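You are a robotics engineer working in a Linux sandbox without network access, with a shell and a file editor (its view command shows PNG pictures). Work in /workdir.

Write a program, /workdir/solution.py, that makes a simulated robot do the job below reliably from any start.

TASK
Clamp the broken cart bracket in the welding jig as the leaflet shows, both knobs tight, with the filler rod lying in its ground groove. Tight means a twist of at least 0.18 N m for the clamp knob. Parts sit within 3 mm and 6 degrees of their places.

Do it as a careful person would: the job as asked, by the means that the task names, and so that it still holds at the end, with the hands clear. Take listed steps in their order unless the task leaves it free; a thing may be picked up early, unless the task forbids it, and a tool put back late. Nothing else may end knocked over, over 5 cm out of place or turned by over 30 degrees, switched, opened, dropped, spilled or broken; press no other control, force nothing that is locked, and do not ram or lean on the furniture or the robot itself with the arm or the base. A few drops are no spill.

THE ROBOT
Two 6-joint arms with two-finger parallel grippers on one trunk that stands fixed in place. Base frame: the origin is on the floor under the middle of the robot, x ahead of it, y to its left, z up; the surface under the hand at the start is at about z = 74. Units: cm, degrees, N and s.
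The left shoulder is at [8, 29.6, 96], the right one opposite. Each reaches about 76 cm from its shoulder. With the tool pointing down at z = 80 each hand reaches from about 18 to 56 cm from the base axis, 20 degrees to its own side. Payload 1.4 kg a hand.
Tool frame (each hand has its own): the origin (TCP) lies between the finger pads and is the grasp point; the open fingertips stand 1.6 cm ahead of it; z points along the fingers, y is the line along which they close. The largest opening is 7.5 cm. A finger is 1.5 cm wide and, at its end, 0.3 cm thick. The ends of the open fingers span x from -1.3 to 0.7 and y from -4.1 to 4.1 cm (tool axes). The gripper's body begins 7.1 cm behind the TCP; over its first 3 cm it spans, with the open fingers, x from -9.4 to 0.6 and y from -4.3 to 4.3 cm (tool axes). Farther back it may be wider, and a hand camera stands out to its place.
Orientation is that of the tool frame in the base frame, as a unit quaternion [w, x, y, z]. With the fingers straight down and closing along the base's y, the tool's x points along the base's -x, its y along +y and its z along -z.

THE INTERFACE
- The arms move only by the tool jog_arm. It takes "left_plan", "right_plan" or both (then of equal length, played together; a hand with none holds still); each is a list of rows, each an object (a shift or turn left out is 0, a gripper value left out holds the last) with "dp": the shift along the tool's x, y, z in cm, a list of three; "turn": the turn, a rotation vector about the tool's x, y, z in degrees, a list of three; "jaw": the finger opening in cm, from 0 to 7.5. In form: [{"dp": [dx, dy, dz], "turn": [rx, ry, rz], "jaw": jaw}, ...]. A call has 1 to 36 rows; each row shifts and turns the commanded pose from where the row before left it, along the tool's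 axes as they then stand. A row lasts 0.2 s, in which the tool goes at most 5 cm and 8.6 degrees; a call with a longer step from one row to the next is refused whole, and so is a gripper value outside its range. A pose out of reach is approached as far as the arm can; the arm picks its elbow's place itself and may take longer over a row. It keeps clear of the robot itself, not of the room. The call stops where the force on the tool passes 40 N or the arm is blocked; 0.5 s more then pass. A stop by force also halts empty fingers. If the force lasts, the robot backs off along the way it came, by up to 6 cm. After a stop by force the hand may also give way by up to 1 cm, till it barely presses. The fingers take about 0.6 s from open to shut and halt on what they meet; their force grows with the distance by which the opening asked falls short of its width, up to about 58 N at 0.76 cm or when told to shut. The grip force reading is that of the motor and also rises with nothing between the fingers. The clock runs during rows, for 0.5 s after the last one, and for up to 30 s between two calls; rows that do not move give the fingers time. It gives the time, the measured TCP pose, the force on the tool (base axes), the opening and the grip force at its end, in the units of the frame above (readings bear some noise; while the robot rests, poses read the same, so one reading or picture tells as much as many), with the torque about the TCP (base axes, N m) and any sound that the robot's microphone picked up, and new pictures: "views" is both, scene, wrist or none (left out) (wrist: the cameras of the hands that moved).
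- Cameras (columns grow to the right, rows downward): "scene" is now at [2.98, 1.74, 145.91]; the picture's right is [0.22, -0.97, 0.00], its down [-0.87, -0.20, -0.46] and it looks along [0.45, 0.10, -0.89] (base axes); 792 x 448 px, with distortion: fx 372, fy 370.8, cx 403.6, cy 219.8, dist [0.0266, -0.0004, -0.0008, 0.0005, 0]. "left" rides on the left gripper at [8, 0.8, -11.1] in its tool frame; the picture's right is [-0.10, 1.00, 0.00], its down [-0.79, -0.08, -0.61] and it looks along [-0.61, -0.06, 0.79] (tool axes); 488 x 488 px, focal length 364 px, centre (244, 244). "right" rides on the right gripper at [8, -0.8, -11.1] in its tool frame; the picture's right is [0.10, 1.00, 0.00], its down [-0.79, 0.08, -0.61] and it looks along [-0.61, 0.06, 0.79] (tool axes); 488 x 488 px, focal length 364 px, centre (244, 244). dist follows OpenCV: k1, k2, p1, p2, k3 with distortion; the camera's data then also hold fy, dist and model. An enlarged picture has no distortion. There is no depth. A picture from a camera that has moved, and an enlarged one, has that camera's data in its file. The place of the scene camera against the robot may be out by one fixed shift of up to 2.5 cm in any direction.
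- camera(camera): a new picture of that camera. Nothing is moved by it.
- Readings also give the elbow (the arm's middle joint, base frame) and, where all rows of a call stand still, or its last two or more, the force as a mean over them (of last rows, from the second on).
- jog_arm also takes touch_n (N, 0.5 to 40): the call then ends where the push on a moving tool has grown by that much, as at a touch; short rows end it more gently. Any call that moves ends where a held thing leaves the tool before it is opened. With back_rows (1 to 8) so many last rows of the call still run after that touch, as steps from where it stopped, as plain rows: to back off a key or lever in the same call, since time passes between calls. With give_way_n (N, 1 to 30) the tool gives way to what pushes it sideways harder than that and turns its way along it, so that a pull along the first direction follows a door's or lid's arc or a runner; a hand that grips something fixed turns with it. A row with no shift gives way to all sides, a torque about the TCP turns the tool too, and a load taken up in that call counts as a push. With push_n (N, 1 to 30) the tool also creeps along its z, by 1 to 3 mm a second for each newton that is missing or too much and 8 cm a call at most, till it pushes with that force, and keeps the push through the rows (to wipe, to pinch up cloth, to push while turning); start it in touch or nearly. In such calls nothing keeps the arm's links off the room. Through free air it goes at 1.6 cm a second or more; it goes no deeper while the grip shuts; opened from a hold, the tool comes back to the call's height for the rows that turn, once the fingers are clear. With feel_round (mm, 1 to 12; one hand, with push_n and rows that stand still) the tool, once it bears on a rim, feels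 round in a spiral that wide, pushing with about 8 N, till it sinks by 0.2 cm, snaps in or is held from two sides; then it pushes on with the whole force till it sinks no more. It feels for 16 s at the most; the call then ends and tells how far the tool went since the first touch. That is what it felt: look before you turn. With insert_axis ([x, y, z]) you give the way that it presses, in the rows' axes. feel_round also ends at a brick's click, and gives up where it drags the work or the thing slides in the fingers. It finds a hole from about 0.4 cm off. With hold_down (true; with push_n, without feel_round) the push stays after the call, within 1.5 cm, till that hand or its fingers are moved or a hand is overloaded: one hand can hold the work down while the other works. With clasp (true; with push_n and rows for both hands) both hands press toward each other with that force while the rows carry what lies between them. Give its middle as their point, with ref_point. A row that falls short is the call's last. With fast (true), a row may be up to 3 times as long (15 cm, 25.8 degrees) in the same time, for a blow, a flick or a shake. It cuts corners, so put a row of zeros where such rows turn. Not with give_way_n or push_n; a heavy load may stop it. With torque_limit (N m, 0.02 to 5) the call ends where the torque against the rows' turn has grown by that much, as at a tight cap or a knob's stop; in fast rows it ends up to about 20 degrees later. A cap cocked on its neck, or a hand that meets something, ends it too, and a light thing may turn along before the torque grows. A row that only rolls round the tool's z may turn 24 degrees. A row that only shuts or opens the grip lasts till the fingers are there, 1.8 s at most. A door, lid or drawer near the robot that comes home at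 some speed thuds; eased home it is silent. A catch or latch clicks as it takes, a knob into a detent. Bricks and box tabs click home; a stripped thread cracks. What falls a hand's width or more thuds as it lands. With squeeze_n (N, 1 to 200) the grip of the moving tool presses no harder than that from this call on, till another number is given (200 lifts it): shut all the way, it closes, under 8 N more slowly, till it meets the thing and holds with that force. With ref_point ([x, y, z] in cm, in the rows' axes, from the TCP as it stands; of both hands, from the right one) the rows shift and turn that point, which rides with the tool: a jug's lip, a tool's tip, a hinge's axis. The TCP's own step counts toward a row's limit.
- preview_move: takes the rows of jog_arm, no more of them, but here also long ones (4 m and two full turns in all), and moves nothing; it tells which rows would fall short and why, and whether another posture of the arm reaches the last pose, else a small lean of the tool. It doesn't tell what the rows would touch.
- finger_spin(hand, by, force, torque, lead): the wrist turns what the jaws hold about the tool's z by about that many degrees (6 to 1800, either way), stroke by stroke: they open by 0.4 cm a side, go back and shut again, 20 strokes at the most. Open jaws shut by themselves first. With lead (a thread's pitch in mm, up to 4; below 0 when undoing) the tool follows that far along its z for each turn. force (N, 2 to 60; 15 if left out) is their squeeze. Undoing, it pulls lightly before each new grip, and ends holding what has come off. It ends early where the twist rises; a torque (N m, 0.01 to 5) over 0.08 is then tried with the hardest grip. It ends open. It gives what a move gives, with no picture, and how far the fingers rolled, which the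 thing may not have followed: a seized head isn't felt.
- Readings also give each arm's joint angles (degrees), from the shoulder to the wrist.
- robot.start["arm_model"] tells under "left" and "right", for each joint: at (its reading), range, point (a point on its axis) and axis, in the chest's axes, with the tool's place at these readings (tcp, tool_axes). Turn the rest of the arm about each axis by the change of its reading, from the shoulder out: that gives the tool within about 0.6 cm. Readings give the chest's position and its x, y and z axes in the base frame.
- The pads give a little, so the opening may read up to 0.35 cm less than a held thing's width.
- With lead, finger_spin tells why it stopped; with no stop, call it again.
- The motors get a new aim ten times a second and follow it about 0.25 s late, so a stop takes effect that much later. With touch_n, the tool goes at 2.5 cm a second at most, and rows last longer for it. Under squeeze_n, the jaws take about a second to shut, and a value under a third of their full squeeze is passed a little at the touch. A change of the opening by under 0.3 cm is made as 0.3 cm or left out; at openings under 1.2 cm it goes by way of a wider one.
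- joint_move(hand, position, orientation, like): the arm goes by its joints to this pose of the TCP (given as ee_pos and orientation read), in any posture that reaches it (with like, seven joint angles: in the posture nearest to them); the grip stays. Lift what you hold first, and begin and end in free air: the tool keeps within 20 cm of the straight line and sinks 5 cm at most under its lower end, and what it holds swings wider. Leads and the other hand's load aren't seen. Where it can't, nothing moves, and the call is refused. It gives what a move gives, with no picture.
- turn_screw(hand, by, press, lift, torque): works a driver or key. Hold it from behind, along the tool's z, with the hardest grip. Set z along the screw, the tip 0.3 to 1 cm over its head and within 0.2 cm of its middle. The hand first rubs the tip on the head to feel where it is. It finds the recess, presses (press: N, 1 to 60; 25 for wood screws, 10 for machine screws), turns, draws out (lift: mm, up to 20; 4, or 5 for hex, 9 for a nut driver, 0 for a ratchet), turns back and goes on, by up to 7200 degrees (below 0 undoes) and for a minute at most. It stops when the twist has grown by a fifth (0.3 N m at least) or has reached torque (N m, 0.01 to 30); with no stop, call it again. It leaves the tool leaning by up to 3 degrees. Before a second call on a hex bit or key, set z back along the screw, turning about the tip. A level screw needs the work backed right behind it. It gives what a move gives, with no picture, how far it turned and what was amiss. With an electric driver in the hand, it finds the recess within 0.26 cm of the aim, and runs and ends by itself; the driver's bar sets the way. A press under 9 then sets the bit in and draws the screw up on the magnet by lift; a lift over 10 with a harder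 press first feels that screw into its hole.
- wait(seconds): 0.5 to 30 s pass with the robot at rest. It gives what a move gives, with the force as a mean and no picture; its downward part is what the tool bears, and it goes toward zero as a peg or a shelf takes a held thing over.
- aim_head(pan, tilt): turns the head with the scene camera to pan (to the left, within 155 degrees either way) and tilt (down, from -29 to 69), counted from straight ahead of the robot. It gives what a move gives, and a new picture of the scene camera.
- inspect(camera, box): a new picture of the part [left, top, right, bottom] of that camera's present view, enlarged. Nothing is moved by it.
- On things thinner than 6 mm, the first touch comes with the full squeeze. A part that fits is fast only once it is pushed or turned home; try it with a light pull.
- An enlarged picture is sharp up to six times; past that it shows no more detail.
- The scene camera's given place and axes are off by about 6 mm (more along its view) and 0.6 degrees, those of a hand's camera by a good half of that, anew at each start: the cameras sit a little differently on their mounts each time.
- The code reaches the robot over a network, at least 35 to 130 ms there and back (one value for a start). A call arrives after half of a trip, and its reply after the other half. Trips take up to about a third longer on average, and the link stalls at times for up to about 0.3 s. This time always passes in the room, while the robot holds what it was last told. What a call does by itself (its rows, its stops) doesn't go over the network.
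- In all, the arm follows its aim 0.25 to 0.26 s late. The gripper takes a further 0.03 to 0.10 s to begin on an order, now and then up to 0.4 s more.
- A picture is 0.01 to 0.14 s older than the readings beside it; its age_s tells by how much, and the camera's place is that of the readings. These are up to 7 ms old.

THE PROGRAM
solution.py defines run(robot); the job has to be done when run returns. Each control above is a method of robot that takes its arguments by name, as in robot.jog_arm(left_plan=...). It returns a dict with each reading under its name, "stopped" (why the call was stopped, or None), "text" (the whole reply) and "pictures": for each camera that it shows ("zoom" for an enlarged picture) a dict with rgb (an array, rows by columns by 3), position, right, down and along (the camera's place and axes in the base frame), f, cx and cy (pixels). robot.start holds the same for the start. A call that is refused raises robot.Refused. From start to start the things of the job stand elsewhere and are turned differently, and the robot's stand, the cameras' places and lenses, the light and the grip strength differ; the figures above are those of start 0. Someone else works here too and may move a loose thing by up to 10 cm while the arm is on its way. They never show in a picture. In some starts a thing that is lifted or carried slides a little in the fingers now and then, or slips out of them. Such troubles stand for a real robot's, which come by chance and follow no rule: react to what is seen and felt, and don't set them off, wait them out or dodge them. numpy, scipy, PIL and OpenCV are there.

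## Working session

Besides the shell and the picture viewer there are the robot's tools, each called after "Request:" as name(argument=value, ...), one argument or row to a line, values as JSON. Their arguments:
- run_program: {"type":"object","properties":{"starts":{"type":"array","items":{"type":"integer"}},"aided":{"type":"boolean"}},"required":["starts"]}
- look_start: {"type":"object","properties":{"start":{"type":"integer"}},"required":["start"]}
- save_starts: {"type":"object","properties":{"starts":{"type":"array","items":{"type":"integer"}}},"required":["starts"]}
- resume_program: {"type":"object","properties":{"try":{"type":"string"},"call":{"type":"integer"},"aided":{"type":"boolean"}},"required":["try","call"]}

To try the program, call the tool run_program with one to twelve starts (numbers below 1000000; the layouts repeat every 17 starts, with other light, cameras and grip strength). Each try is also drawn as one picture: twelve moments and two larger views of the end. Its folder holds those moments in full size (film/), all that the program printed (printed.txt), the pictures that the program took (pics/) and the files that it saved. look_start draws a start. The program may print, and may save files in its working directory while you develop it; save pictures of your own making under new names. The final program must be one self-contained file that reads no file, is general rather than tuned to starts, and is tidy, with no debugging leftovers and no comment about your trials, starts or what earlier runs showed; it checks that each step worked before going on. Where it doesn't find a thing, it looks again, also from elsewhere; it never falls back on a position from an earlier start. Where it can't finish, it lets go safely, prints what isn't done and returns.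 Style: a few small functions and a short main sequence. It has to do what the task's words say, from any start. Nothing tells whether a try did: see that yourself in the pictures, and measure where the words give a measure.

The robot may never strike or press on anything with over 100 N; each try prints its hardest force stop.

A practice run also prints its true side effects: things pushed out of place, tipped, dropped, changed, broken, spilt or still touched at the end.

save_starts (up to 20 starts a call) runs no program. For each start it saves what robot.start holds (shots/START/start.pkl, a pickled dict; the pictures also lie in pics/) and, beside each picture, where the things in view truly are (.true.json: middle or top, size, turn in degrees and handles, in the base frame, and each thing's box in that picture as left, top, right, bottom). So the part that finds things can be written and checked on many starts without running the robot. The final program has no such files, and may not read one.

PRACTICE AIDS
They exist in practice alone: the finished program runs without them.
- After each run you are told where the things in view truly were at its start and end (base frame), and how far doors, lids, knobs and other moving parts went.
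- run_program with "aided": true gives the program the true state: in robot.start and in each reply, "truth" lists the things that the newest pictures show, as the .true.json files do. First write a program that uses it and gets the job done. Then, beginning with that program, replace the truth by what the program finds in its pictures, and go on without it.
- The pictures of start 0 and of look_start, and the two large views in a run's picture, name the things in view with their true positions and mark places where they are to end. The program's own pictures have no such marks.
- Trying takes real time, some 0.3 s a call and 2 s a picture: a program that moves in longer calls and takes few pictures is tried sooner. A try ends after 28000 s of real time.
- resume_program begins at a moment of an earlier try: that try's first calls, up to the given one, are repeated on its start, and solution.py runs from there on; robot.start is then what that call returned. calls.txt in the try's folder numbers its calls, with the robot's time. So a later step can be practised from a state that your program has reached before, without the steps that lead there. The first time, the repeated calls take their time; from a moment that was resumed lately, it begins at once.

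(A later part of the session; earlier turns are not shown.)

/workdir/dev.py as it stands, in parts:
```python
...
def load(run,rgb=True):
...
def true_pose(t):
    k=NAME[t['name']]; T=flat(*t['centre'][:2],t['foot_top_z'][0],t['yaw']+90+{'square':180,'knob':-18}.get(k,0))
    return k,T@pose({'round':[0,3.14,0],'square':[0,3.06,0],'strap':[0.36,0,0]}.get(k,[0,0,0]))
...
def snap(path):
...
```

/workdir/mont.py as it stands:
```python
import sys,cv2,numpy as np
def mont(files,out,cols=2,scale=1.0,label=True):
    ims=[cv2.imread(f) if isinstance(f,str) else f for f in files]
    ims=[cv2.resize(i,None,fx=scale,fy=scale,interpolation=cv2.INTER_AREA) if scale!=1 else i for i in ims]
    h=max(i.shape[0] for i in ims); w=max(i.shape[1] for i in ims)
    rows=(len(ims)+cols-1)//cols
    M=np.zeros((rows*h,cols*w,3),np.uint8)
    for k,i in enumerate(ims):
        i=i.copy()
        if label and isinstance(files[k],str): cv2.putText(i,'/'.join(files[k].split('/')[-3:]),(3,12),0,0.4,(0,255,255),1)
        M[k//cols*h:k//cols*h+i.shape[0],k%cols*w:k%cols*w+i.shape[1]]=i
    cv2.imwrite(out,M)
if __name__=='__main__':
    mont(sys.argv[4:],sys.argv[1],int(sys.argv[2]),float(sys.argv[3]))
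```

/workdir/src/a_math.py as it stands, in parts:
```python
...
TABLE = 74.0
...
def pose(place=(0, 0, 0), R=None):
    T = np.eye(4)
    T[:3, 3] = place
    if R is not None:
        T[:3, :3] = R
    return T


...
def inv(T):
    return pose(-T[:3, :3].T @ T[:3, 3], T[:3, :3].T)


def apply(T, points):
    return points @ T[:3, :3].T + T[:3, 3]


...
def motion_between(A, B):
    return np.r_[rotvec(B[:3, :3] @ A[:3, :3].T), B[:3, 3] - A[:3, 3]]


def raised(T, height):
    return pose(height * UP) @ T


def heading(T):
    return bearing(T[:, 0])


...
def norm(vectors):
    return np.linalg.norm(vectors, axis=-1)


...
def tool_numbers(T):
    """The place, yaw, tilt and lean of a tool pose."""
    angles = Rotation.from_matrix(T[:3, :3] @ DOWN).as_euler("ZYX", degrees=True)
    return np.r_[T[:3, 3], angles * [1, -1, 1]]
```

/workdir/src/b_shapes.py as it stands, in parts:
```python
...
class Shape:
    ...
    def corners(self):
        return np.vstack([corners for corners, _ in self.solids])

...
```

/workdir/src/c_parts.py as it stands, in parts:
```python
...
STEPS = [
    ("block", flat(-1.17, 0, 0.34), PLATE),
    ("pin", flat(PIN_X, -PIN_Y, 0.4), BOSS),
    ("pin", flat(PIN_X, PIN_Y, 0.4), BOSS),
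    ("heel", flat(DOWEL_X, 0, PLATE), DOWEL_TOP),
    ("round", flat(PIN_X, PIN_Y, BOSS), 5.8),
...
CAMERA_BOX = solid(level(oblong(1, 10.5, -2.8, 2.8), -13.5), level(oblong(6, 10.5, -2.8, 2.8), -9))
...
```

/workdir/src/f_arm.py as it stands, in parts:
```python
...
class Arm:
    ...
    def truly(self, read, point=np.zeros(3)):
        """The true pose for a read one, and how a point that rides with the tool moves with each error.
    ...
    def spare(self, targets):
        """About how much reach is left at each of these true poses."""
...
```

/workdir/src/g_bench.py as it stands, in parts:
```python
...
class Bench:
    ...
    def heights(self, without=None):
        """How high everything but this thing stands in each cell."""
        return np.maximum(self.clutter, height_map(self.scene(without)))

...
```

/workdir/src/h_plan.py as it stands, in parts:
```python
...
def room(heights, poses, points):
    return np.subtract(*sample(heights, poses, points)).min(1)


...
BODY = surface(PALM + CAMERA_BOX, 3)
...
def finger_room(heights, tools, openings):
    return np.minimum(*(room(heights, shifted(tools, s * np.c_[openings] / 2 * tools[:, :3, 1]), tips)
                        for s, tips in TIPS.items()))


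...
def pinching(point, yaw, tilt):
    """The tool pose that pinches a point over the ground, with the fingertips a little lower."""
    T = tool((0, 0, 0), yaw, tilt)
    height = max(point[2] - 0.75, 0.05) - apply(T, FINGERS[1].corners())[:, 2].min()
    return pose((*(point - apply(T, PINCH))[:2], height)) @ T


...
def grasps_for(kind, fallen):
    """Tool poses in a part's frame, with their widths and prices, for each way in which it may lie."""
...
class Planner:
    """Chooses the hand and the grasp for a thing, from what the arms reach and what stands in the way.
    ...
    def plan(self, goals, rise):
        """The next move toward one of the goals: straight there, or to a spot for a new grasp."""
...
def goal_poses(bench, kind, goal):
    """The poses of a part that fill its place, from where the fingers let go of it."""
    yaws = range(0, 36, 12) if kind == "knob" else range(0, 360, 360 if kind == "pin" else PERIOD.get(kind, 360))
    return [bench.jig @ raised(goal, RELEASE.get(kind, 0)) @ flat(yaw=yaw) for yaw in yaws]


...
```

Request:
run_program(
  starts=[0,1,2,3,7,8,9,10,11,13],
)

```text
start 0: the program ran to its end; ended at 69 s after 48 calls; force stops 0; side effects: none; picture: runs/024_start0/film.png
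truly, at the start (base frame, cm): backing block middle [31.6, 0.7, 75.0], turned 177.0 degrees; heel bar middle [41.0, -15.5, 75.4], turned -175.0 degrees; locating pin middle [37.3, 23.4, 77.2], turned -73.0 degrees; locating pin middle [38.6, 19.2, 77.2], turned -73.0 degrees; round bracket half middle [57.0, 23.2, 75.0], turned 96.0 degrees; square bracket half middle [63.1, -30.6, 75.0], turned -112.0 degrees; clamp strap middle [37.5, 41.2, 74.5], turned 102.0 degrees; clamp strap middle [24.4, 6.3, 74.5], turned -57.0 degrees; filler rod middle [39.8, -21.3, 75.6], turned -73.0 degrees; clamp knob middle [37.0, -29.0, 75.1], turned 79.0 degrees; clamp knob middle [56.5, -7.3, 75.1], turned -80.0 degrees; drink holder middle [27.5, -48.8, 76.8], turned -90.0 degrees; console lid middle [36.5, -44.5, 75.2], turned -90.0 degrees; ball cup middle [44.5, -40.5, 75.1], turned -90.0 degrees; ball cup middle [44.5, -47.1, 75.1], turned -90.0 degrees; pin block middle [37.9, 21.3, 75.1], turned -73.0 degrees
truly, at the end (base frame, cm): backing block middle [31.6, 0.7, 75.0], turned 177.0 degrees; heel bar middle [41.0, -15.5, 75.4], turned -175.0 degrees; locating pin middle [37.3, 23.4, 77.2], turned -73.0 degrees; locating pin middle [38.6, 19.2, 77.2], turned -73.0 degrees; round bracket half middle [57.0, 23.2, 75.0], turned 96.0 degrees; square bracket half middle [63.1, -30.6, 75.0], turned -112.0 degrees; clamp strap middle [37.5, 41.2, 74.5], turned 102.0 degrees; clamp strap middle [24.4, 6.3, 74.5], turned -57.0 degrees; filler rod middle [39.8, -21.3, 75.6], turned -73.0 degrees; clamp knob middle [37.0, -29.0, 75.1], turned 79.0 degrees; clamp knob middle [56.5, -7.3, 75.1], turned -80.0 degrees; drink holder middle [27.5, -48.8, 76.8], turned -90.0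 degrees; pin block middle [37.9, 21.3, 75.1], turned -73.0 degrees; console lid middle [36.5, -44.5, 75.2], turned -90.0 degrees; rod rest middle [39.8, -21.3, 74.8], turned -73.0 degrees; ball cup middle [44.5, -40.5, 75.1], turned -90.0 degrees

start 1: the program ran to its end; ended at 71 s after 48 calls; force stops 0; side effects: none; picture: runs/024_start1/film.png
truly, at the start (base frame, cm): backing block middle [34.5, 41.8, 75.0], turned -57.0 degrees; heel bar middle [52.0, -17.2, 75.4], turned -43.0 degrees; locating pin middle [56.5, 28.5, 77.2], turned -111.0 degrees; locating pin middle [54.9, 24.4, 77.2], turned -111.0 degrees; round bracket half middle [32.9, 23.3, 75.0], turned 16.0 degrees; square bracket half middle [59.5, 2.6, 75.0], turned -96.0 degrees; clamp strap middle [59.5, 39.5, 74.5], turned -69.0 degrees; clamp strap middle [47.7, 44.7, 74.5], turned -135.0 degrees; filler rod middle [36.2, -10.2, 75.6], turned -77.0 degrees; clamp knob middle [30.1, 10.0, 75.1], turned 69.0 degrees; clamp knob middle [40.2, -18.6, 75.1], turned -177.0 degrees; rod rest middle [36.2, -10.2, 74.8], turned -77.0 degrees; pin block middle [55.7, 26.4, 75.1], turned -111.0 degrees
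truly, at the end (base frame, cm): backing block middle [34.5, 41.8, 75.0], turned -57.0 degrees; heel bar middle [52.0, -17.2, 75.4], turned -43.0 degrees; locating pin middle [56.5, 28.5, 77.2], turned -111.0 degrees; locating pin middle [54.9, 24.4, 77.2], turned -111.0 degrees; round bracket half middle [32.9, 23.3, 75.0], turned 16.0 degrees; square bracket half middle [59.5, 2.6, 75.0], turned -96.0 degrees; clamp strap middle [59.5, 39.5, 74.5], turned -69.0 degrees; clamp strap middle [47.7, 44.7, 74.5], turned -135.0 degrees; filler rod middle [36.2, -10.2, 75.6], turned -77.0 degrees; clamp knob middle [30.1, 10.0, 75.1], turned 69.0 degrees; clamp knob middle [40.2, -18.6, 75.1], turned -177.0 degrees; drink holder middle [32.5, -43.8, 76.8], turned -90.0 degrees; console lid middle [41.5, -39.5, 75.2], turned -90.0 degrees; rod rest middle [36.2, -10.2, 74.8], turned -77.0 degrees; ball cup middle [49.5, -35.5, 75.1], turned -90.0 degrees; ball cup middle [49.5, -42.1, 75.1], turned -90.0 degrees

start 2: the program ran to its end; ended at 68 s after 48 calls; force stops 0; side effects: none; picture: runs/024_start2/film.png
truly, at the start (base frame, cm): backing block middle [31.5, 19.5, 75.0], turned 156.0 degrees; heel bar middle [31.5, -31.7, 75.4], turned 99.0 degrees; locating pin middle [54.7, 28.1, 77.2], turned -105.0 degrees; locating pin middle [53.6, 23.9, 77.2], turned -105.0 degrees; round bracket half middle [33.5, 5.9, 75.0], turned -162.0 degrees; square bracket half middle [59.1, -25.6, 75.0], turned -135.0 degrees; clamp strap middle [36.7, 34.3, 74.5], turned 101.0 degrees; clamp strap middle [73.3, 22.4, 74.5], turned -75.0 degrees; filler rod middle [36.8, -13.9, 75.6], turned -93.0 degrees; clamp knob middle [41.6, -20.1,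 75.1], turned -123.0 degrees; clamp knob middle [30.7, -4.6, 75.1], turned -19.0 degrees; rod rest middle [36.8, -13.9, 74.8], turned -93.0 degrees; pin block middle [54.1, 26.0, 75.1], turned -105.0 degrees
truly, at the end (base frame, cm): backing block middle [31.5, 19.5, 75.0], turned 156.0 degrees; heel bar middle [31.5, -31.7, 75.4], turned 99.0 degrees; locating pin middle [54.7, 28.1, 77.2], turned -105.0 degrees; locating pin middle [53.6, 23.9, 77.2], turned -105.0 degrees; round bracket half middle [33.5, 5.9, 75.0], turned -162.0 degrees; square bracket half middle [59.1, -25.6, 75.0], turned -135.0 degrees; clamp strap middle [36.7, 34.3, 74.5], turned 101.0 degrees; clamp strap middle [73.3, 22.4, 74.5], turned -75.0 degrees; filler rod middle [36.8, -13.9, 75.6], turned -93.0 degrees; clamp knob middle [41.6, -20.1, 75.1], turned -123.0 degrees; clamp knob middle [30.7, -4.6, 75.1], turned -19.0 degrees; rod rest middle [36.8, -13.9, 74.8], turned -93.0 degrees; drink holder middle [32.5, -53.8, 76.8], turned -90.0 degrees; console lid middle [41.5, -49.5, 75.2], turned -90.0 degrees

start 3: the program ran to its end; ended at 67 s after 48 calls; force stops 0; side effects: none; picture: runs/024_start3/film.png
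truly, at the start (base frame, cm): backing block middle [28.0, 4.4, 75.0], turned -136.0 degrees; heel bar middle [56.5, -40.3, 75.4], turned 148.0 degrees; locating pin middle [52.2, 13.6, 77.2], turned -98.0 degrees; locating pin middle [51.6, 9.2, 77.2], turned -98.0 degrees; round bracket half middle [43.4, 25.3, 75.0], turned 110.0 degrees; square bracket half middle [41.1, -31.0, 75.0], turned -55.0 degrees; clamp strap middle [31.8, 26.8, 74.5], turned -150.0 degrees; clamp strap middle [35.5, 2.0, 74.5], turned -175.0 degrees; filler rod middle [30.4, -16.0, 75.6], turned -84.0 degrees; clamp knob middle [53.7, -4.7, 75.1], turned 156.0 degrees; clamp knob middle [21.1, -20.9, 75.1], turned 58.0 degrees; rod rest middle [30.4, -16.0, 74.8], turned -84.0 degrees; pin block middle [51.9, 11.4, 75.1], turned -98.0 degrees
truly, at the end (base frame, cm): backing block middle [28.0, 4.4, 75.0], turned -136.0 degrees; heel bar middle [56.5, -40.3, 75.4], turned 148.0 degrees; locating pin middle [52.2, 13.6, 77.2], turned -98.0 degrees; locating pin middle [51.6, 9.2, 77.2], turned -98.0 degrees; round bracket half middle [43.4, 25.3, 75.0], turned 110.0 degrees; square bracket half middle [41.1, -31.0, 75.0], turned -55.0 degrees; clamp strap middle [31.8, 26.8, 74.5], turned -150.0 degrees; clamp strap middle [35.5, 2.0, 74.5], turned -175.0 degrees; filler rod middle [30.4, -16.0, 75.6], turned -84.0 degrees; clamp knob middle [53.7, -4.7, 75.1], turned 156.0 degrees; clamp knob middle [21.1, -20.9, 75.1], turned 58.0 degrees; rod rest middle [30.4, -16.0, 74.8], turned -84.0 degrees; drink holder middle [27.5, -58.8, 76.8], turned -90.0 degrees; console lid middle [36.5, -54.5, 75.2], turned -90.0 degrees; ball cup middle [44.5, -50.5, 75.1], turned -90.0 degrees

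start 7: the program ran to its end; ended at 69 s after 48 calls; force stops 0; side effects: none; picture: runs/024_start7/film.png
truly, at the start (base frame, cm): backing block middle [39.3, 11.4, 75.0], turned 173.0 degrees; heel bar middle [50.5, -29.6, 75.4], turned 6.0 degrees; locating pin middle [56.1, 29.2, 77.2], turned -91.0 degrees; round bracket half middle [45.9, 24.3, 75.0], turned -77.0 degrees; square bracket half middle [62.0, -28.0, 75.0], turned -95.0 degrees; clamp strap middle [34.4, 21.3, 74.5], turned -85.0 degrees; clamp strap middle [36.0, -6.4, 74.5], turned 53.0 degrees; filler rod middle [38.4, -15.8, 75.6], turned -113.0 degrees; clamp knob middle [32.0, 7.0, 75.1], turned -83.0 degrees; clamp knob middle [30.0, -13.4, 75.1], turned -164.0 degrees; rod rest middle [38.3, -15.8, 74.8], turned -113.0 degrees; pin block middle [56.1, 31.4, 75.1], turned -91.0 degrees
truly, at the end (base frame, cm): backing block middle [39.3, 11.4, 75.0], turned 173.0 degrees; heel bar middle [50.5, -29.6, 75.4], turned 6.0 degrees; locating pin middle [56.2, 33.6, 77.2], turned -91.0 degrees; locating pin middle [56.1, 29.2, 77.2], turned -91.0 degrees; round bracket half middle [45.9, 24.3, 75.0], turned -77.0 degrees; square bracket half middle [62.0, -28.0, 75.0], turned -95.0 degrees; clamp strap middle [34.4, 21.3, 74.5], turned -85.0 degrees; clamp strap middle [36.0, -6.4, 74.5], turned 53.0 degrees; filler rod middle [38.4, -15.8, 75.6], turned -113.0 degrees; clamp knob middle [32.0, 7.0, 75.1], turned -83.0 degrees; clamp knob middle [30.0, -13.4, 75.1], turned -164.0 degrees; drink holder middle [32.5, -53.8, 76.8], turned -90.0 degrees; rod rest middle [38.3, -15.8, 74.8], turned -113.0 degrees; console lid middle [41.5, -49.5, 75.2],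 turned -90.0 degrees; ball cup middle [49.5, -45.5, 75.1], turned -90.0 degrees

start 8: the program ran to its end; ended at 69 s after 48 calls; force stops 0; side effects: none; picture: runs/024_start8/film.png
truly, at the start (base frame, cm): backing block middle [60.4, 22.3, 75.0], turned 121.0 degrees; heel bar middle [63.8, -17.6, 75.4], turned -94.0 degrees; locating pin middle [53.4, 35.9, 77.2], turned -90.0 degrees; locating pin middle [53.4, 31.5, 77.2], turned -90.0 degrees; round bracket half middle [40.8, 30.0, 75.0], turned 165.0 degrees; square bracket half middle [61.7, -2.9, 75.0], turned -62.0 degrees; clamp strap middle [31.6, 44.6, 74.5], turned 85.0 degrees; filler rod middle [37.1, -18.0, 75.6], turned -52.0 degrees; clamp knob middle [62.9, -33.2, 75.1], turned -101.0 degrees; clamp knob middle [47.6, -19.6, 75.1], turned -123.0 degrees; drink holder middle [32.5, -48.8, 76.8], turned -90.0 degrees; console lid middle [41.5, -44.5, 75.2], turned -90.0 degrees; ball cup middle [49.5, -40.5, 75.1], turned -90.0 degrees; ball cup middle [49.5, -47.1, 75.1], turned -90.0 degrees; stem cap middle [31.5, -60.5, 74.7], turned -90.0 degrees; rod rest middle [37.1, -18.0, 74.8], turned -52.0 degrees
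truly, at the end (base frame, cm): backing block middle [60.4, 22.3, 75.0], turned 121.0 degrees; heel bar middle [63.8, -17.6, 75.4], turned -94.0 degrees; locating pin middle [53.4, 35.9, 77.2], turned -90.0 degrees; locating pin middle [53.4, 31.5, 77.2], turned -90.0 degrees; round bracket half middle [40.8, 30.0, 75.0], turned 165.0 degrees; square bracket half middle [61.7, -2.9, 75.0], turned -62.0 degrees; clamp strap middle [31.6, 44.6, 74.5], turned 85.0 degrees; clamp strap middle [51.6, 47.0, 74.5], turned 111.0 degrees; filler rod middle [37.1, -18.0, 75.6], turned -52.0 degrees; clamp knob middle [62.9, -33.2, 75.1], turned -101.0 degrees; clamp knob middle [47.6, -19.6, 75.1], turned -123.0 degrees; drink holder middle [32.5, -48.8, 76.8], turned -90.0 degrees; rod rest middle [37.1, -18.0, 74.8], turned -52.0 degrees; console lid middle [41.5, -44.5, 75.2], turned -90.0 degrees; ball cup middle [49.5, -40.5, 75.1], turned -90.0 degrees; stem cap middle [31.5, -60.5, 74.7], turned -90.0 degrees

start 9: the program ran to its end; ended at 67 s after 48 calls; force stops 0; side effects: none; picture: runs/024_start9/film.png
truly, at the start (base frame, cm): backing block middle [54.7, -2.6, 75.0], turned 31.0 degrees; heel bar middle [52.5, -41.4, 75.4], turned -21.0 degrees; locating pin middle [42.8, 17.4, 77.2], turned -66.0 degrees; locating pin middle [44.6, 13.4, 77.2], turned -66.0 degrees; round bracket half middle [33.6, 24.2, 75.0], turned -3.0 degrees; square bracket half middle [28.9, -36.1, 75.0], turned 160.0 degrees; clamp strap middle [64.3, 17.1, 74.5], turned -14.0 degrees; clamp strap middle [28.9, 13.4, 74.5], turned -153.0 degrees; filler rod middle [40.3, -32.9, 75.6], turned -59.0 degrees; clamp knob middle [26.2, -15.9, 75.1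], turned 27.0 degrees; clamp knob middle [45.4, -26.2, 75.1], turned -98.0 degrees; pin block middle [43.7, 15.4, 75.1], turned -66.0 degrees; rod rest middle [40.3, -32.9, 74.8], turned -59.0 degrees
truly, at the end (base frame, cm): backing block middle [54.7, -2.6, 75.0], turned 31.0 degrees; heel bar middle [52.5, -41.4, 75.4], turned -21.0 degrees; locating pin middle [42.8, 17.4, 77.2], turned -66.0 degrees; locating pin middle [44.6, 13.4, 77.2], turned -66.0 degrees; round bracket half middle [33.6, 24.2, 75.0], turned -3.0 degrees; square bracket half middle [28.9, -36.1, 75.0], turned 160.0 degrees; clamp strap middle [64.3, 17.1, 74.5], turned -14.0 degrees; clamp strap middle [28.9, 13.4, 74.5], turned -153.0 degrees; filler rod middle [40.3, -32.9, 75.6], turned -59.0 degrees; clamp knob middle [26.2, -15.9, 75.1], turned 27.0 degrees; clamp knob middle [45.4, -26.2, 75.1], turned -98.0 degrees; rod rest middle [40.3, -32.9, 74.8], turned -59.0 degrees; drink holder middle [27.5, -58.8, 76.8], turned -90.0 degrees; pin block middle [43.7, 15.4, 75.1], turned -66.0 degrees; console lid middle [36.5, -54.5, 75.2], turned -90.0 degrees; ball cup middle [44.5, -50.5, 75.1], turned -90.0 degrees

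start 10: the program ran to its end; ended at 66 s after 48 calls; force stops 0; side effects: none; picture: runs/024_start10/film.png
truly, at the start (base frame, cm): backing block middle [31.6, 8.5, 75.0], turned 62.0 degrees; heel bar middle [68.2, -35.8, 75.4], turned 81.0 degrees; locating pin middle [55.8, 24.7, 77.2], turned -103.0 degrees; locating pin middle [54.8, 20.5, 77.2], turned -103.0 degrees; round bracket half middle [32.9, 24.5, 75.0], turned 105.0 degrees; square bracket half middle [53.7, -29.7, 75.0], turned 59.0 degrees; clamp strap middle [44.8, 41.3, 74.5], turned -96.0 degrees; clamp strap middle [53.7, 14.6, 74.5], turned -84.0 degrees; filler rod middle [35.3, -15.5, 75.6], turned -68.0 degrees; clamp knob middle [35.8, -7.6, 75.1], turned 141.0 degrees; clamp knob middle [42.8, -33.2, 75.1], turned -99.0 degrees; rod rest middle [35.3, -15.5, 74.8], turned -68.0 degrees; pin block middle [55.3, 22.6, 75.1], turned -103.0 degrees; ball cup middle [49.5, -45.5, 75.1], turned -90.0 degrees
truly, at the end (base frame, cm): backing block middle [31.6, 8.5, 75.0], turned 62.0 degrees; heel bar middle [68.2, -35.8, 75.4], turned 81.0 degrees; locating pin middle [55.8, 24.7, 77.2], turned -103.0 degrees; locating pin middle [54.8, 20.5, 77.2], turned -103.0 degrees; round bracket half middle [32.9, 24.5, 75.0], turned 105.0 degrees; square bracket half middle [53.7, -29.7, 75.0], turned 59.0 degrees; clamp strap middle [44.8, 41.3, 74.5], turned -96.0 degrees; clamp strap middle [53.7, 14.6, 74.5], turned -84.0 degrees; filler rod middle [35.3, -15.5, 75.6], turned -68.0 degrees; clamp knob middle [35.8, -7.6, 75.1], turned 141.0 degrees; clamp knob middle [42.8, -33.2, 75.1], turned -99.0 degrees; rod rest middle [35.3, -15.5, 74.8], turned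 -68.0 degrees; drink holder middle [32.5, -53.8, 76.8], turned -90.0 degrees; console lid middle [41.5, -49.5, 75.2], turned -90.0 degrees; ball cup middle [49.5, -45.5, 75.1], turned -90.0 degrees

start 11: the program ran to its end; ended at 70 s after 48 calls; force stops 0; side effects: none; picture: runs/024_start11/film.png
truly, at the start (base frame, cm): backing block middle [56.1, 3.5, 75.0], turned 56.0 degrees; heel bar middle [27.4, 9.0, 75.4], turned 59.0 degrees; locating pin middle [57.3, 38.2, 77.2], turned -113.0 degrees; round bracket half middle [31.6, 32.8, 75.0], turned -129.0 degrees; square bracket half middle [30.0, -25.2, 75.0], turned -112.0 degrees; clamp strap middle [35.0, 12.7, 74.5], turned 9.0 degrees; clamp strap middle [47.0, 25.8, 74.5], turned -53.0 degrees; filler rod middle [34.7, -9.5, 75.6], turned -64.0 degrees; clamp knob middle [24.8, -15.5, 75.1], turned -101.0 degrees; clamp knob middle [53.0, -19.9, 75.1], turned -7.0 degrees; rod rest middle [34.7, -9.5, 74.8], turned -64.0 degrees; pin block middle [58.1, 40.2, 75.1], turned -113.0 degrees; ball cup middle [44.5, -35.5, 75.1], turned -90.0 degrees; console lid middle [36.5, -39.5, 75.2], turned -90.0 degrees; drink holder middle [27.5, -43.8, 76.8], turned -90.0 degrees
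truly, at the end (base frame, cm): backing block middle [56.1, 3.5, 75.0], turned 56.0 degrees; heel bar middle [27.4, 9.0, 75.4], turned 59.0 degrees; locating pin middle [59.0, 42.3, 77.2], turned -113.0 degrees; locating pin middle [57.3, 38.2, 77.2], turned -113.0 degrees; round bracket half middle [31.6, 32.8, 75.0], turned -129.0 degrees; square bracket half middle [30.0, -25.2, 75.0], turned -112.0 degrees; clamp strap middle [35.0, 12.7, 74.5], turned 9.0 degrees; clamp strap middle [47.0, 25.8, 74.5], turned -53.0 degrees; filler rod middle [34.7, -9.5, 75.6], turned -64.0 degrees; clamp knob middle [24.8, -15.5, 75.1], turned -101.0 degrees; clamp knob middle [53.0, -19.9, 75.1], turned -7.0 degrees; drink holder middle [27.5, -43.8, 76.8], turned -90.0 degrees; console lid middle [36.5, -39.5, 75.2], turned -90.0 degrees; ball cup middle [44.5, -35.5, 75.1], turned -90.0 degrees; ball cup middle [44.5, -42.1, 75.1], turned -90.0 degrees; rod rest middle [34.7, -9.5, 74.8], turned -64.0 degrees

start 13: the program ran to its end; ended at 67 s after 48 calls; force stops 0; side effects: none; picture: runs/024_start13/film.png
truly, at the start (base frame, cm): backing block middle [36.0, 11.5, 75.0], turned -6.0 degrees; heel bar middle [55.7, -26.8, 75.4], turned 36.0 degrees; locating pin middle [64.2, 24.6, 77.2], turned -91.0 degrees; locating pin middle [64.1, 20.2, 77.2], turned -91.0 degrees; round bracket half middle [52.8, 35.6, 75.0], turned 85.0 degrees; square bracket half middle [41.9, -22.7, 75.0], turned 15.0 degrees; clamp strap middle [46.4, 23.4, 74.5], turned 26.0 degrees; clamp strap middle [37.3, 21.3, 74.5], turned -59.0 degrees; filler rod middle [42.3, -12.5, 75.6], turned -54.0 degrees; clamp knob middle [75.7, -21.7, 75.1], turned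 129.0 degrees; clamp knob middle [39.7, 2.4, 75.1], turned -84.0 degrees; drink holder middle [37.5, -48.8, 76.8], turned -90.0 degrees; console lid middle [46.5, -44.5, 75.2], turned -90.0 degrees; stem cap middle [36.5, -60.5, 74.7], turned -90.0 degrees; ball cup middle [54.5, -40.5, 75.1], turned -90.0 degrees; ball cup middle [54.5, -47.1, 75.1], turned -90.0 degrees
truly, at the end (base frame, cm): backing block middle [36.0, 11.5, 75.0], turned -6.0 degrees; heel bar middle [55.7, -26.8, 75.4], turned 36.0 degrees; locating pin middle [64.2, 24.6, 77.2], turned -91.0 degrees; locating pin middle [64.1, 20.2, 77.2], turned -91.0 degrees; round bracket half middle [52.8, 35.6, 75.0], turned 85.0 degrees; square bracket half middle [41.9, -22.7, 75.0], turned 15.0 degrees; clamp strap middle [46.4, 23.4, 74.5], turned 26.0 degrees; clamp strap middle [37.3, 21.3, 74.5], turned -59.0 degrees; filler rod middle [42.3, -12.5, 75.6], turned -54.0 degrees; clamp knob middle [75.7, -21.7, 75.1], turned 129.0 degrees; clamp knob middle [39.7, 2.4, 75.1], turned -84.0 degrees; drink holder middle [37.5, -48.8, 76.8], turned -90.0 degrees; console lid middle [46.5, -44.5, 75.2], turned -90.0 degrees; rod rest middle [42.3, -12.5, 74.8], turned -54.0 degrees
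```

```bash
cd /workdir && grep -h "seen \[" runs/024_*/dbg.txt | tr '\n' ' '; cat > t8.py <<'EOF'
from dev import *
import sys,types
SRC={k:f'024_start{k}' for k in (0,1,2,3,7,8,9,10,11,13)}|{4:'023_start21',5:'023_start22',6:'023_start23',12:'023_start29',14:'023_start31',15:'023_start32',16:'023_start33'}
def world(k):
    b=snap(sorted(glob.glob(f'runs/{SRC[k]}/snap_*plan*'))[0])[0]
    if not hasattr(b,'table'):
        b.table=types.SimpleNamespace(bare=b.bare)
        for t in b.things: t.seen=t.pose is not None; t.failed=[]
        for a in b.arms: a.home=a.pose
    return b
def solve(b,kind,goal,entry,only=None):
    s=''
    for n in range(5):
        goals=goal_poses(b,kind,goal)
        m=min((Planner(b,t).plan(goals,entry+1.5+TABLE-goals[0][2,3]) for t in b.things if t.kind==kind and not t.placed and only in (None,t)),key=lambda m:m.cost)
        if m.cost==np.inf: t=[t for t in b.things if t.kind==kind and not t.placed][0]; s+='INF>'; break
        t=m.thing; tw=norm(motion_between(m.start,m.grasp)[:3]); a,e=tool_numbers(t.pose@m.start),tool_numbers(m.end@m.grasp)
        if m.cost>4 or not m.final or n: s+=f'{m.arm.name[0]}{a[4]:.0f}'+(f'/{e[4]:.0f}' if abs(e[4]-a[4])>3 else '')+(f'T{tw:.0f}' if tw>1 else '')+f':{m.cost:.1f}>'
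        t.pose=m.end; t.seat=None
        if m.final: break
    t.pose=b.jig@goal; t.placed=True
    return kind[:3]+' '+s[:-1]+' | ' if s else ''
if __name__=='__main__':
  for k in sorted(SRC)[int(sys.argv[1])::2]:
    b=world(k); t0=time.time()
    print(k,''.join(solve(b,*step) for step in STEPS),round(time.time()-t0),flush=True)
EOF
export OMP_NUM_THREADS=1; (python3 t8.py 0 >/tmp/a0 & python3 t8.py 1 >/tmp/a1; wait); echo; sort -n /tmp/a0 /tmp/a1
```

```text
[48 258s] seen [] [48 250s] seen [] [48 242s] seen [] [48 235s] seen [] [48 231s] seen [] [48 231s] seen [] [48 236s] seen [] [48 238s] seen [] [48 238s] seen [] [48 230s] seen [] 
0 squ r30T45:9.0>r20:0.0 | str l20:2.0>r20:0.0 |  22
1 squ r40T15:7.0>r25:0.2 | str l-5:3.0>l30:0.2 |  10
2 str l20:2.5>r35:0.5 |  7
3 pin l25:2.2>r20:0.0 | str INF |  15
4 str l-0:2.5>r20:0.0 |  16
5 squ r15:2.3>r20:0.1 | str l-0:3.2>l15:0.1 | str l20T15:4.9>r25:0.2 |  27
6 pin l20:2.1>r20:0.0 | rou l40:4.4>r20:0.2 | str l20:3.7>r20:0.0 |  23
7 squ r35T30:7.0>r10:0.3 |  4
8 hee r45T45:8.2>l40:0.8 | squ l40:4.5 | str l30:2.8>l15:0.6 | str l40:5.4>r25:0.2 | kno r35:3.0>r30:0.2 |  27
9 str l40T45:8.1>r20:0.5 |  11
10 pin l25:2.2>r20:0.0 | hee r50T45:15.1>r35:1.1 |  6
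11  4
12 str l15:2.1>r25:0.1 | str l20:2.1>r20:0.0 |  15
13 pin l40:4.1>r30:0.2 | pin l45:4.8>l20:0.1 | hee r25:10.0>l50:7.8 | str l20:2.7>r40:0.7 | kno INF |  19
14 kno r25:2.3>r25:0.2 | kno r20:2.1>r20:0.1 |  14
15  4
16 blo l45:5.4>l20:0.0 | str l5:2.2>r20:0.0 |  15
```

```bash
cd /workdir && cat > t9.py <<'EOF'
from t8 import *
for k in (3,11,6,10,13,1,8):
    b=world(k); J=b.jig
    print(k,'jig',J[:2,3],round(heading(J),1),[(a.errors[3].round(1),a.errors[13:16]) for a in b.arms])
    for t in b.things:
        c=apply(inv(J)@t.pose,t.shape.edges[:,:3]); d=norm(np.maximum(abs(c[:,:2])-(6.7,13.62),0))
        if d.min()<1.5: print('   ',t.kind,t.pose[:2,3],round(heading(t.pose)),'gap to plate',d.min().round(2),[norm(np.maximum(abs(apply(inv(J)@t.pose,np.array([[x,s*1.08,0] for s in (1,-1)]))[:,:2])-(6.7,13.62),0)).min().round(2) for x in (-3.8,0,3.1)])
b=world(13); t=[t for t in b.things if t.kind=='knob' and t.pose[0,3]>70][0]
P=Planner(b,t); g,w,p=grasps_for('knob',False); tools=t.pose@g; a=b.arms[1]
sp=a.spare(tools); o=np.argsort(-sp)[:6]
for i in o: print(tool_numbers(tools[i]),sp[i].round(2),room(P.heights[.75],tools[[i]],BODY),finger_room(P.heights[.25],tools[[i]],w[[i]]+.5))
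for tilt in (45,50,55,60,65):
    T=t.pose@pinching(np.array([0,0,1.75]),7-heading(t.pose),tilt); print(tilt,a.spare([T]),a.spare([raised(T,4)]),apply(T,CAMERA_BOX.corners())[:,2].min()-TABLE)
EOF
python3 t9.py
```

```text
3 jig [44.97 -8.71] 0.3 [(np.float64(-1.6), array([ 0.08, -0.55,  0.37])), (np.float64(-5.6), array([-0.85, -0.94,  0.66]))]
    strap [36.77  1.01] -85 gap to plate 0.11 [np.float64(0.69), np.float64(0.38), np.float64(0.12)]
11 jig [46.05  6.44] 0.1 [(np.float64(1.5), array([ 2.73, -0.36,  0.45])), (np.float64(0.1), array([ 1.83, -0.66,  0.19]))]
    strap [37.23 12.59] 99 gap to plate 0.42 [np.float64(0.43), np.float64(1.04), np.float64(1.54)]
    rod rest [ 37.08 -10.26] 26 gap to plate 0.22 [np.float64(7.23), np.float64(3.47), np.float64(0.73)]
    rod [ 37.08 -10.26] 26 gap to plate 1.31 [np.float64(7.23), np.float64(3.47), np.float64(0.73)]
6 jig [43.7  -7.98] 0.2 [(np.float64(1.7), array([0.05, 0.15, 0.31])), (np.float64(1.1), array([-0.53, -0.01, -0.08]))]
    strap [55.37  1.81] 175 gap to plate 1.44 [np.float64(8.69), np.float64(4.91), np.float64(1.82)]
10 jig [47.62 -2.2 ] 0.1 [(np.float64(-2.5), array([-1.99,  1.08,  0.87])), (np.float64(0.9), array([-0.58,  0.42,  0.63]))]
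13 jig [54.72  2.94] 0.6 [(np.float64(0.6), array([0.51, 0.25, 0.33])), (np.float64(-10.9), array([-1.45,  2.11,  2.87]))]
    rod rest [ 43.49 -11.84] 36 gap to plate 1.08 [np.float64(8.24), np.float64(4.48), np.float64(1.54)]
1 jig [48.77  7.48] -0.2 [(np.float64(-3.3), array([-0.73,  0.87,  1.18])), (np.float64(-1.3), array([-0.54,  0.26,  0.97]))]
    square [59.45 -0.09] 174 gap to plate 1.41 [np.float64(7.68), np.float64(3.9), np.float64(0.81)]
8 jig [48.77  2.92] 0.1 [(np.float64(2.1), array([0.76, 1.07, 0.3 ])), (np.float64(0.7), array([-0.1 ,  0.69,  0.46]))]
[ 76.47 -21.03  76.48   4.14  50.     0.  ] -3.25 [0.22] [1.]
[ 76.52 -21.03  76.55   4.14  45.     0.  ] -4.93 [1.49] [1.]
[  76.86  -21.12   76.71 -139.86  -40.     -0.  ] -5.06 [2.11] [1.]
[ 76.96 -20.42  76.71 148.14 -40.    -0.  ] -5.3 [2.11] [1.]
[  76.93  -21.07   76.75 -139.86  -35.     -0.  ] -5.57 [3.18] [1.]
[ 76.6  -21.35  76.48  40.14  50.     0.  ] -6.02 [0.22] [1.]
45 [-4.93] [-4.91] 1.4940429462178315
50 [-3.25] [-3.13] 0.22323565457563177
55 [-1.75] [-1.51] -1.0416563754455552
60 [-0.47] [-0.09] -2.2910065517346254
65 [0.59] [0.83] -3.5153065650717252
```

```bash
cd /workdir && grep -v found runs/024_start13/dbg.txt | cut -c1-120; cat > t9.py <<'EOF'
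from t8 import *
import json
for k in sorted(SRC):
    b=world(k)
    tr=json.load(open(glob.glob(f'shots/{k}/pics/*scene*.true.json')[0]))['things']
    d=[]
    for t in tr:
        if t['name'] in ('backing block','heel bar'):
            kind,T=true_pose(t); d.append([x for x in b.things if x.kind==kind][0].pose[:2,3]-T[:2,3])
    print(k,'shift',np.mean(d,0))
    for a in b.arms:
        res=[norm(motion_between(a.truly(r)[0]@rel,kn)[3:]) for r,rel,kn,w in a.sightings]
        print('    ',a.errors.round(1),np.array(res).max().round(2))
EOF
python3 t9.py | head -36
```

```text
[11 18s] jig left 0.87 [ 0.15 -1.26 -2.41 -0.17 -2.49  0.22] d001
[14 23s] mount left 6.50 6.50 0.93 [  8.37   0.9  -11.12] d002
[16 24s] mount left 4 4.00 0.94 [  8.37   0.91 -11.13] d003
[18 26s] mount left 1.50 1.50 0.90 [  8.37   0.87 -11.13] d004
[20 28s] jig left 0.89 [-0.92  0.2  -0.09 -0.55  0.51 -0.01] d005
[22 31s] jig left 0.84 [-0.16  0.08 -0.05 -0.22  0.11  0.01] d006
[24 40s] jig left 0.86 [-0.38  0.02  0.01 -0.36  0.08 -0.08] d007
[26 46s] jig left 0.82 [-0.12 -0.33  0.05  0.13 -0.11  0.12] d008
[28 52s] jig right 0.85 [ 0.05  2.47  2.87 -3.51  1.93 -3.05] d009
[31 57s] mount right 6.50 6.50 0.92 [  7.96  -0.96 -11.29] d010
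[33 60s] mount right 4 4.00 0.92 [  7.96  -0.96 -11.31] d011
[35 62s] mount right 1.50 1.50 0.87 [  7.97  -0.94 -11.29] d012
[37 66s] jig right 0.89 [ 0.8   0.43  0.43  0.44 -1.24  1.  ] d013
[39 71s] jig right 0.87 [ 0.06  0.29  0.14 -0.12 -0.31 -0.11] d014
[40 73s]    short ["right hand out of reach, approached as far as the arm can: row 14 (row 14: the arm can't take that p
[41 77s] jig right 0.86 [-0.8   2.31 -0.19 -1.93 -1.11 -1.8 ] d015
[43 84s] jig right 0.47 [ 0.4   1.34  1.33  0.19 -0.77  0.03] d016
[48 231s] seen []
[48 231s] spent {'camera': (16, 12), 'jog_arm': (20, 32), 'aim_head': (1, 2), 'inspect': (11, 11)}
0 shift [-0.82 -0.17]
     [ 0.3  0.6 -1.   6.5  0.6  1.6 -0.  -0.1  0.4  0.   0.2  0.1  0.   1.3  0.3 -0.2  0.   0.  -0. ] 0.26
     [-0.5  1.8 -1.1  3.6 -0.6  0.3  0.1 -0.1  0.4 -0.1 -0.  -1.  -0.  -0.1 -0.4  0.1  0.1 -0.  -0.1] 0.51
1 shift [0.07 0.58]
     [-0.5  0.2  0.3 -3.3 -0.2  0.7  0.1  0.2  0.1  0.1  0.6 -0.2 -0.  -0.7  0.9  1.2  0.1  0.1  0. ] 0.23
     [-0.1  0.6 -0.6 -1.3  0.2  0.8  0.1  0.2  0.3  0.1 -0.3 -0.2 -0.  -0.5  0.3  1.   0.  -0.1 -0. ] 0.54
2 shift [ 1.46 -0.78]
     [-0.   0.9 -0.6  1.  -1.2 -5.3 -0.   0.1  0.3  0.2  0.   0.1 -0.   1.7 -0.3  0.7  0.   0.1 -0. ] 0.19
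     [ 0.2  0.9 -1.  -0.5  0.8  3.1  0.   0.1  0.3  0.1 -0.2 -0.2  0.   0.9 -1.   0.6  0.  -0.1 -0. ] 0.28
3 shift [ 1.35 -0.83]
     [ 0.4 -0.3 -0.6 -1.6  0.6 -1.5  0.1  0.   0.3 -0.1  0.3 -0.1  0.   0.1 -0.5  0.4  0.  -0.  -0. ] 0.12
     [ 0.3 -1.1  0.3 -5.6  0.4 -0.2  0.1  0.1  0.2  0.  -0.4  0.3  0.  -0.8 -0.9  0.7  0.   0.  -0. ] 0.19
4 shift [ 1.53 -0.89]
     [-0.7  0.6 -0.  -2.5 -2.3 -0.5  0.   0.   0.3  0.1  0.3 -0.5 -0.   0.4 -0.8  0.8  0.1  0.  -0. ] 0.14
     [-0.8  1.2 -0.8  6.3 -1.   0.3  0.  -0.1  0.4 -0.1  0.3 -0.7 -0.   3.1 -1.2 -0.3  0.  -0.  -0.1] 0.29
5 shift [ 0.32 -0.12]
     [ 0.5  0.8 -0.7  1.3  1.1 -0.4  0.   0.   0.2  0.1  0.3 -0.3  0.   0.4  0.1  0.4  0.1  0.  -0. ] 0.19
     [ 0.1  0.8 -0.4 -1.7  0.8 -1.5 -0.   0.1  0.3  0.1 -0.2 -0.1  0.  -0.5 -0.3  0.8  0.  -0.  -0. ] 0.21
6 shift [0.09 0.09]
     [ 0.2  1.4 -0.9  1.7 -1.1 -1.3  0.1  0.1  0.4  0.  -0.1 -0.8  0.   0.   0.1  0.3  0.   0.  -0.1] 0.35
     [ 0.5  0.6 -1.3  1.1  2.4  0.6 -0.1 -0.2  0.4  0.   0.2  0.1  0.  -0.5 -0.  -0.1  0.  -0.  -0.1] 0.17
7 shift [ 1.   -0.29]
     [-0.2 -0.   0.  -3.3  0.7 -0.3  0.1  0.1  0.2  0.   0.5 -0.4 -0.  -0.1  0.3  0.7  0.   0.  -0. ] 0.15
     [-0.1  0.2 -0.3  1.7  2.1  2.4  0.  -0.   0.3 -0.  -0.  -0.3 -0.   1.2  0.1  0.1  0.  -0.  -0. ] 0.13
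8 shift [0.24 0.63]
     [ 0.6  0.4 -0.3  2.1  1.5 -1.2  0.2  0.1  0.3 -0.2  0.6 -1.1  0.   0.8  1.1  0.3  0.1  0.  -0. ] 0.14
     [ 0.6  0.6 -1.   0.7  2.2  2.1  0.   0.   0.3  0.   0.  -0.   0.  -0.1  0.7  0.5  0.  -0.1 -0. ] 0.44
9 shift [0.27 0.42]
     [ 0.5  0.9 -0.6  3.2 -0.  -1.5 -0.   0.1  0.2  0.2  0.3 -0.1  0.   0.9  0.7  0.4  0.   0.  -0. ] 0.2
     [-0.4  0.5 -0.8  1.3 -2.  -2.9  0.   0.1  0.4 -0.  -0.5 -0.  -0.   0.3  0.   0.3  0.  -0.1 -0. ] 0.19
10 shift [-0.91  0.97]
     [-0.1  1.3 -0.3 -2.5  0.1  0.8  0.1  0.1  0.3 -0.   0.2 -1.3 -0.  -2.   1.1  0.9  0.1  0.  -0. ] 0.17
     [ 0.4  0.9 -0.6  0.9  0.3  0.1  0.1  0.2  0.2 -0.  -0.5 -0.8  0.  -0.6  0.4  0.6  0.1 -0.  -0. ] 0.23
11 shift [ 2.38 -0.56]
     [ 0.1  0.3 -0.4  1.5 -0.5 -1.2 -0.   0.1  0.3  0.1  0.1  0.2  0.   2.7 -0.4  0.4  0.   0.1 -0. ] 0.17
     [-0.1  0.7 -0.8  0.1  0.8  0.8  0.  -0.   0.3 -0.   0.1 -0.3 -0.   1.8 -0.7  0.2  0.  -0.  -0.1] 0.29
```

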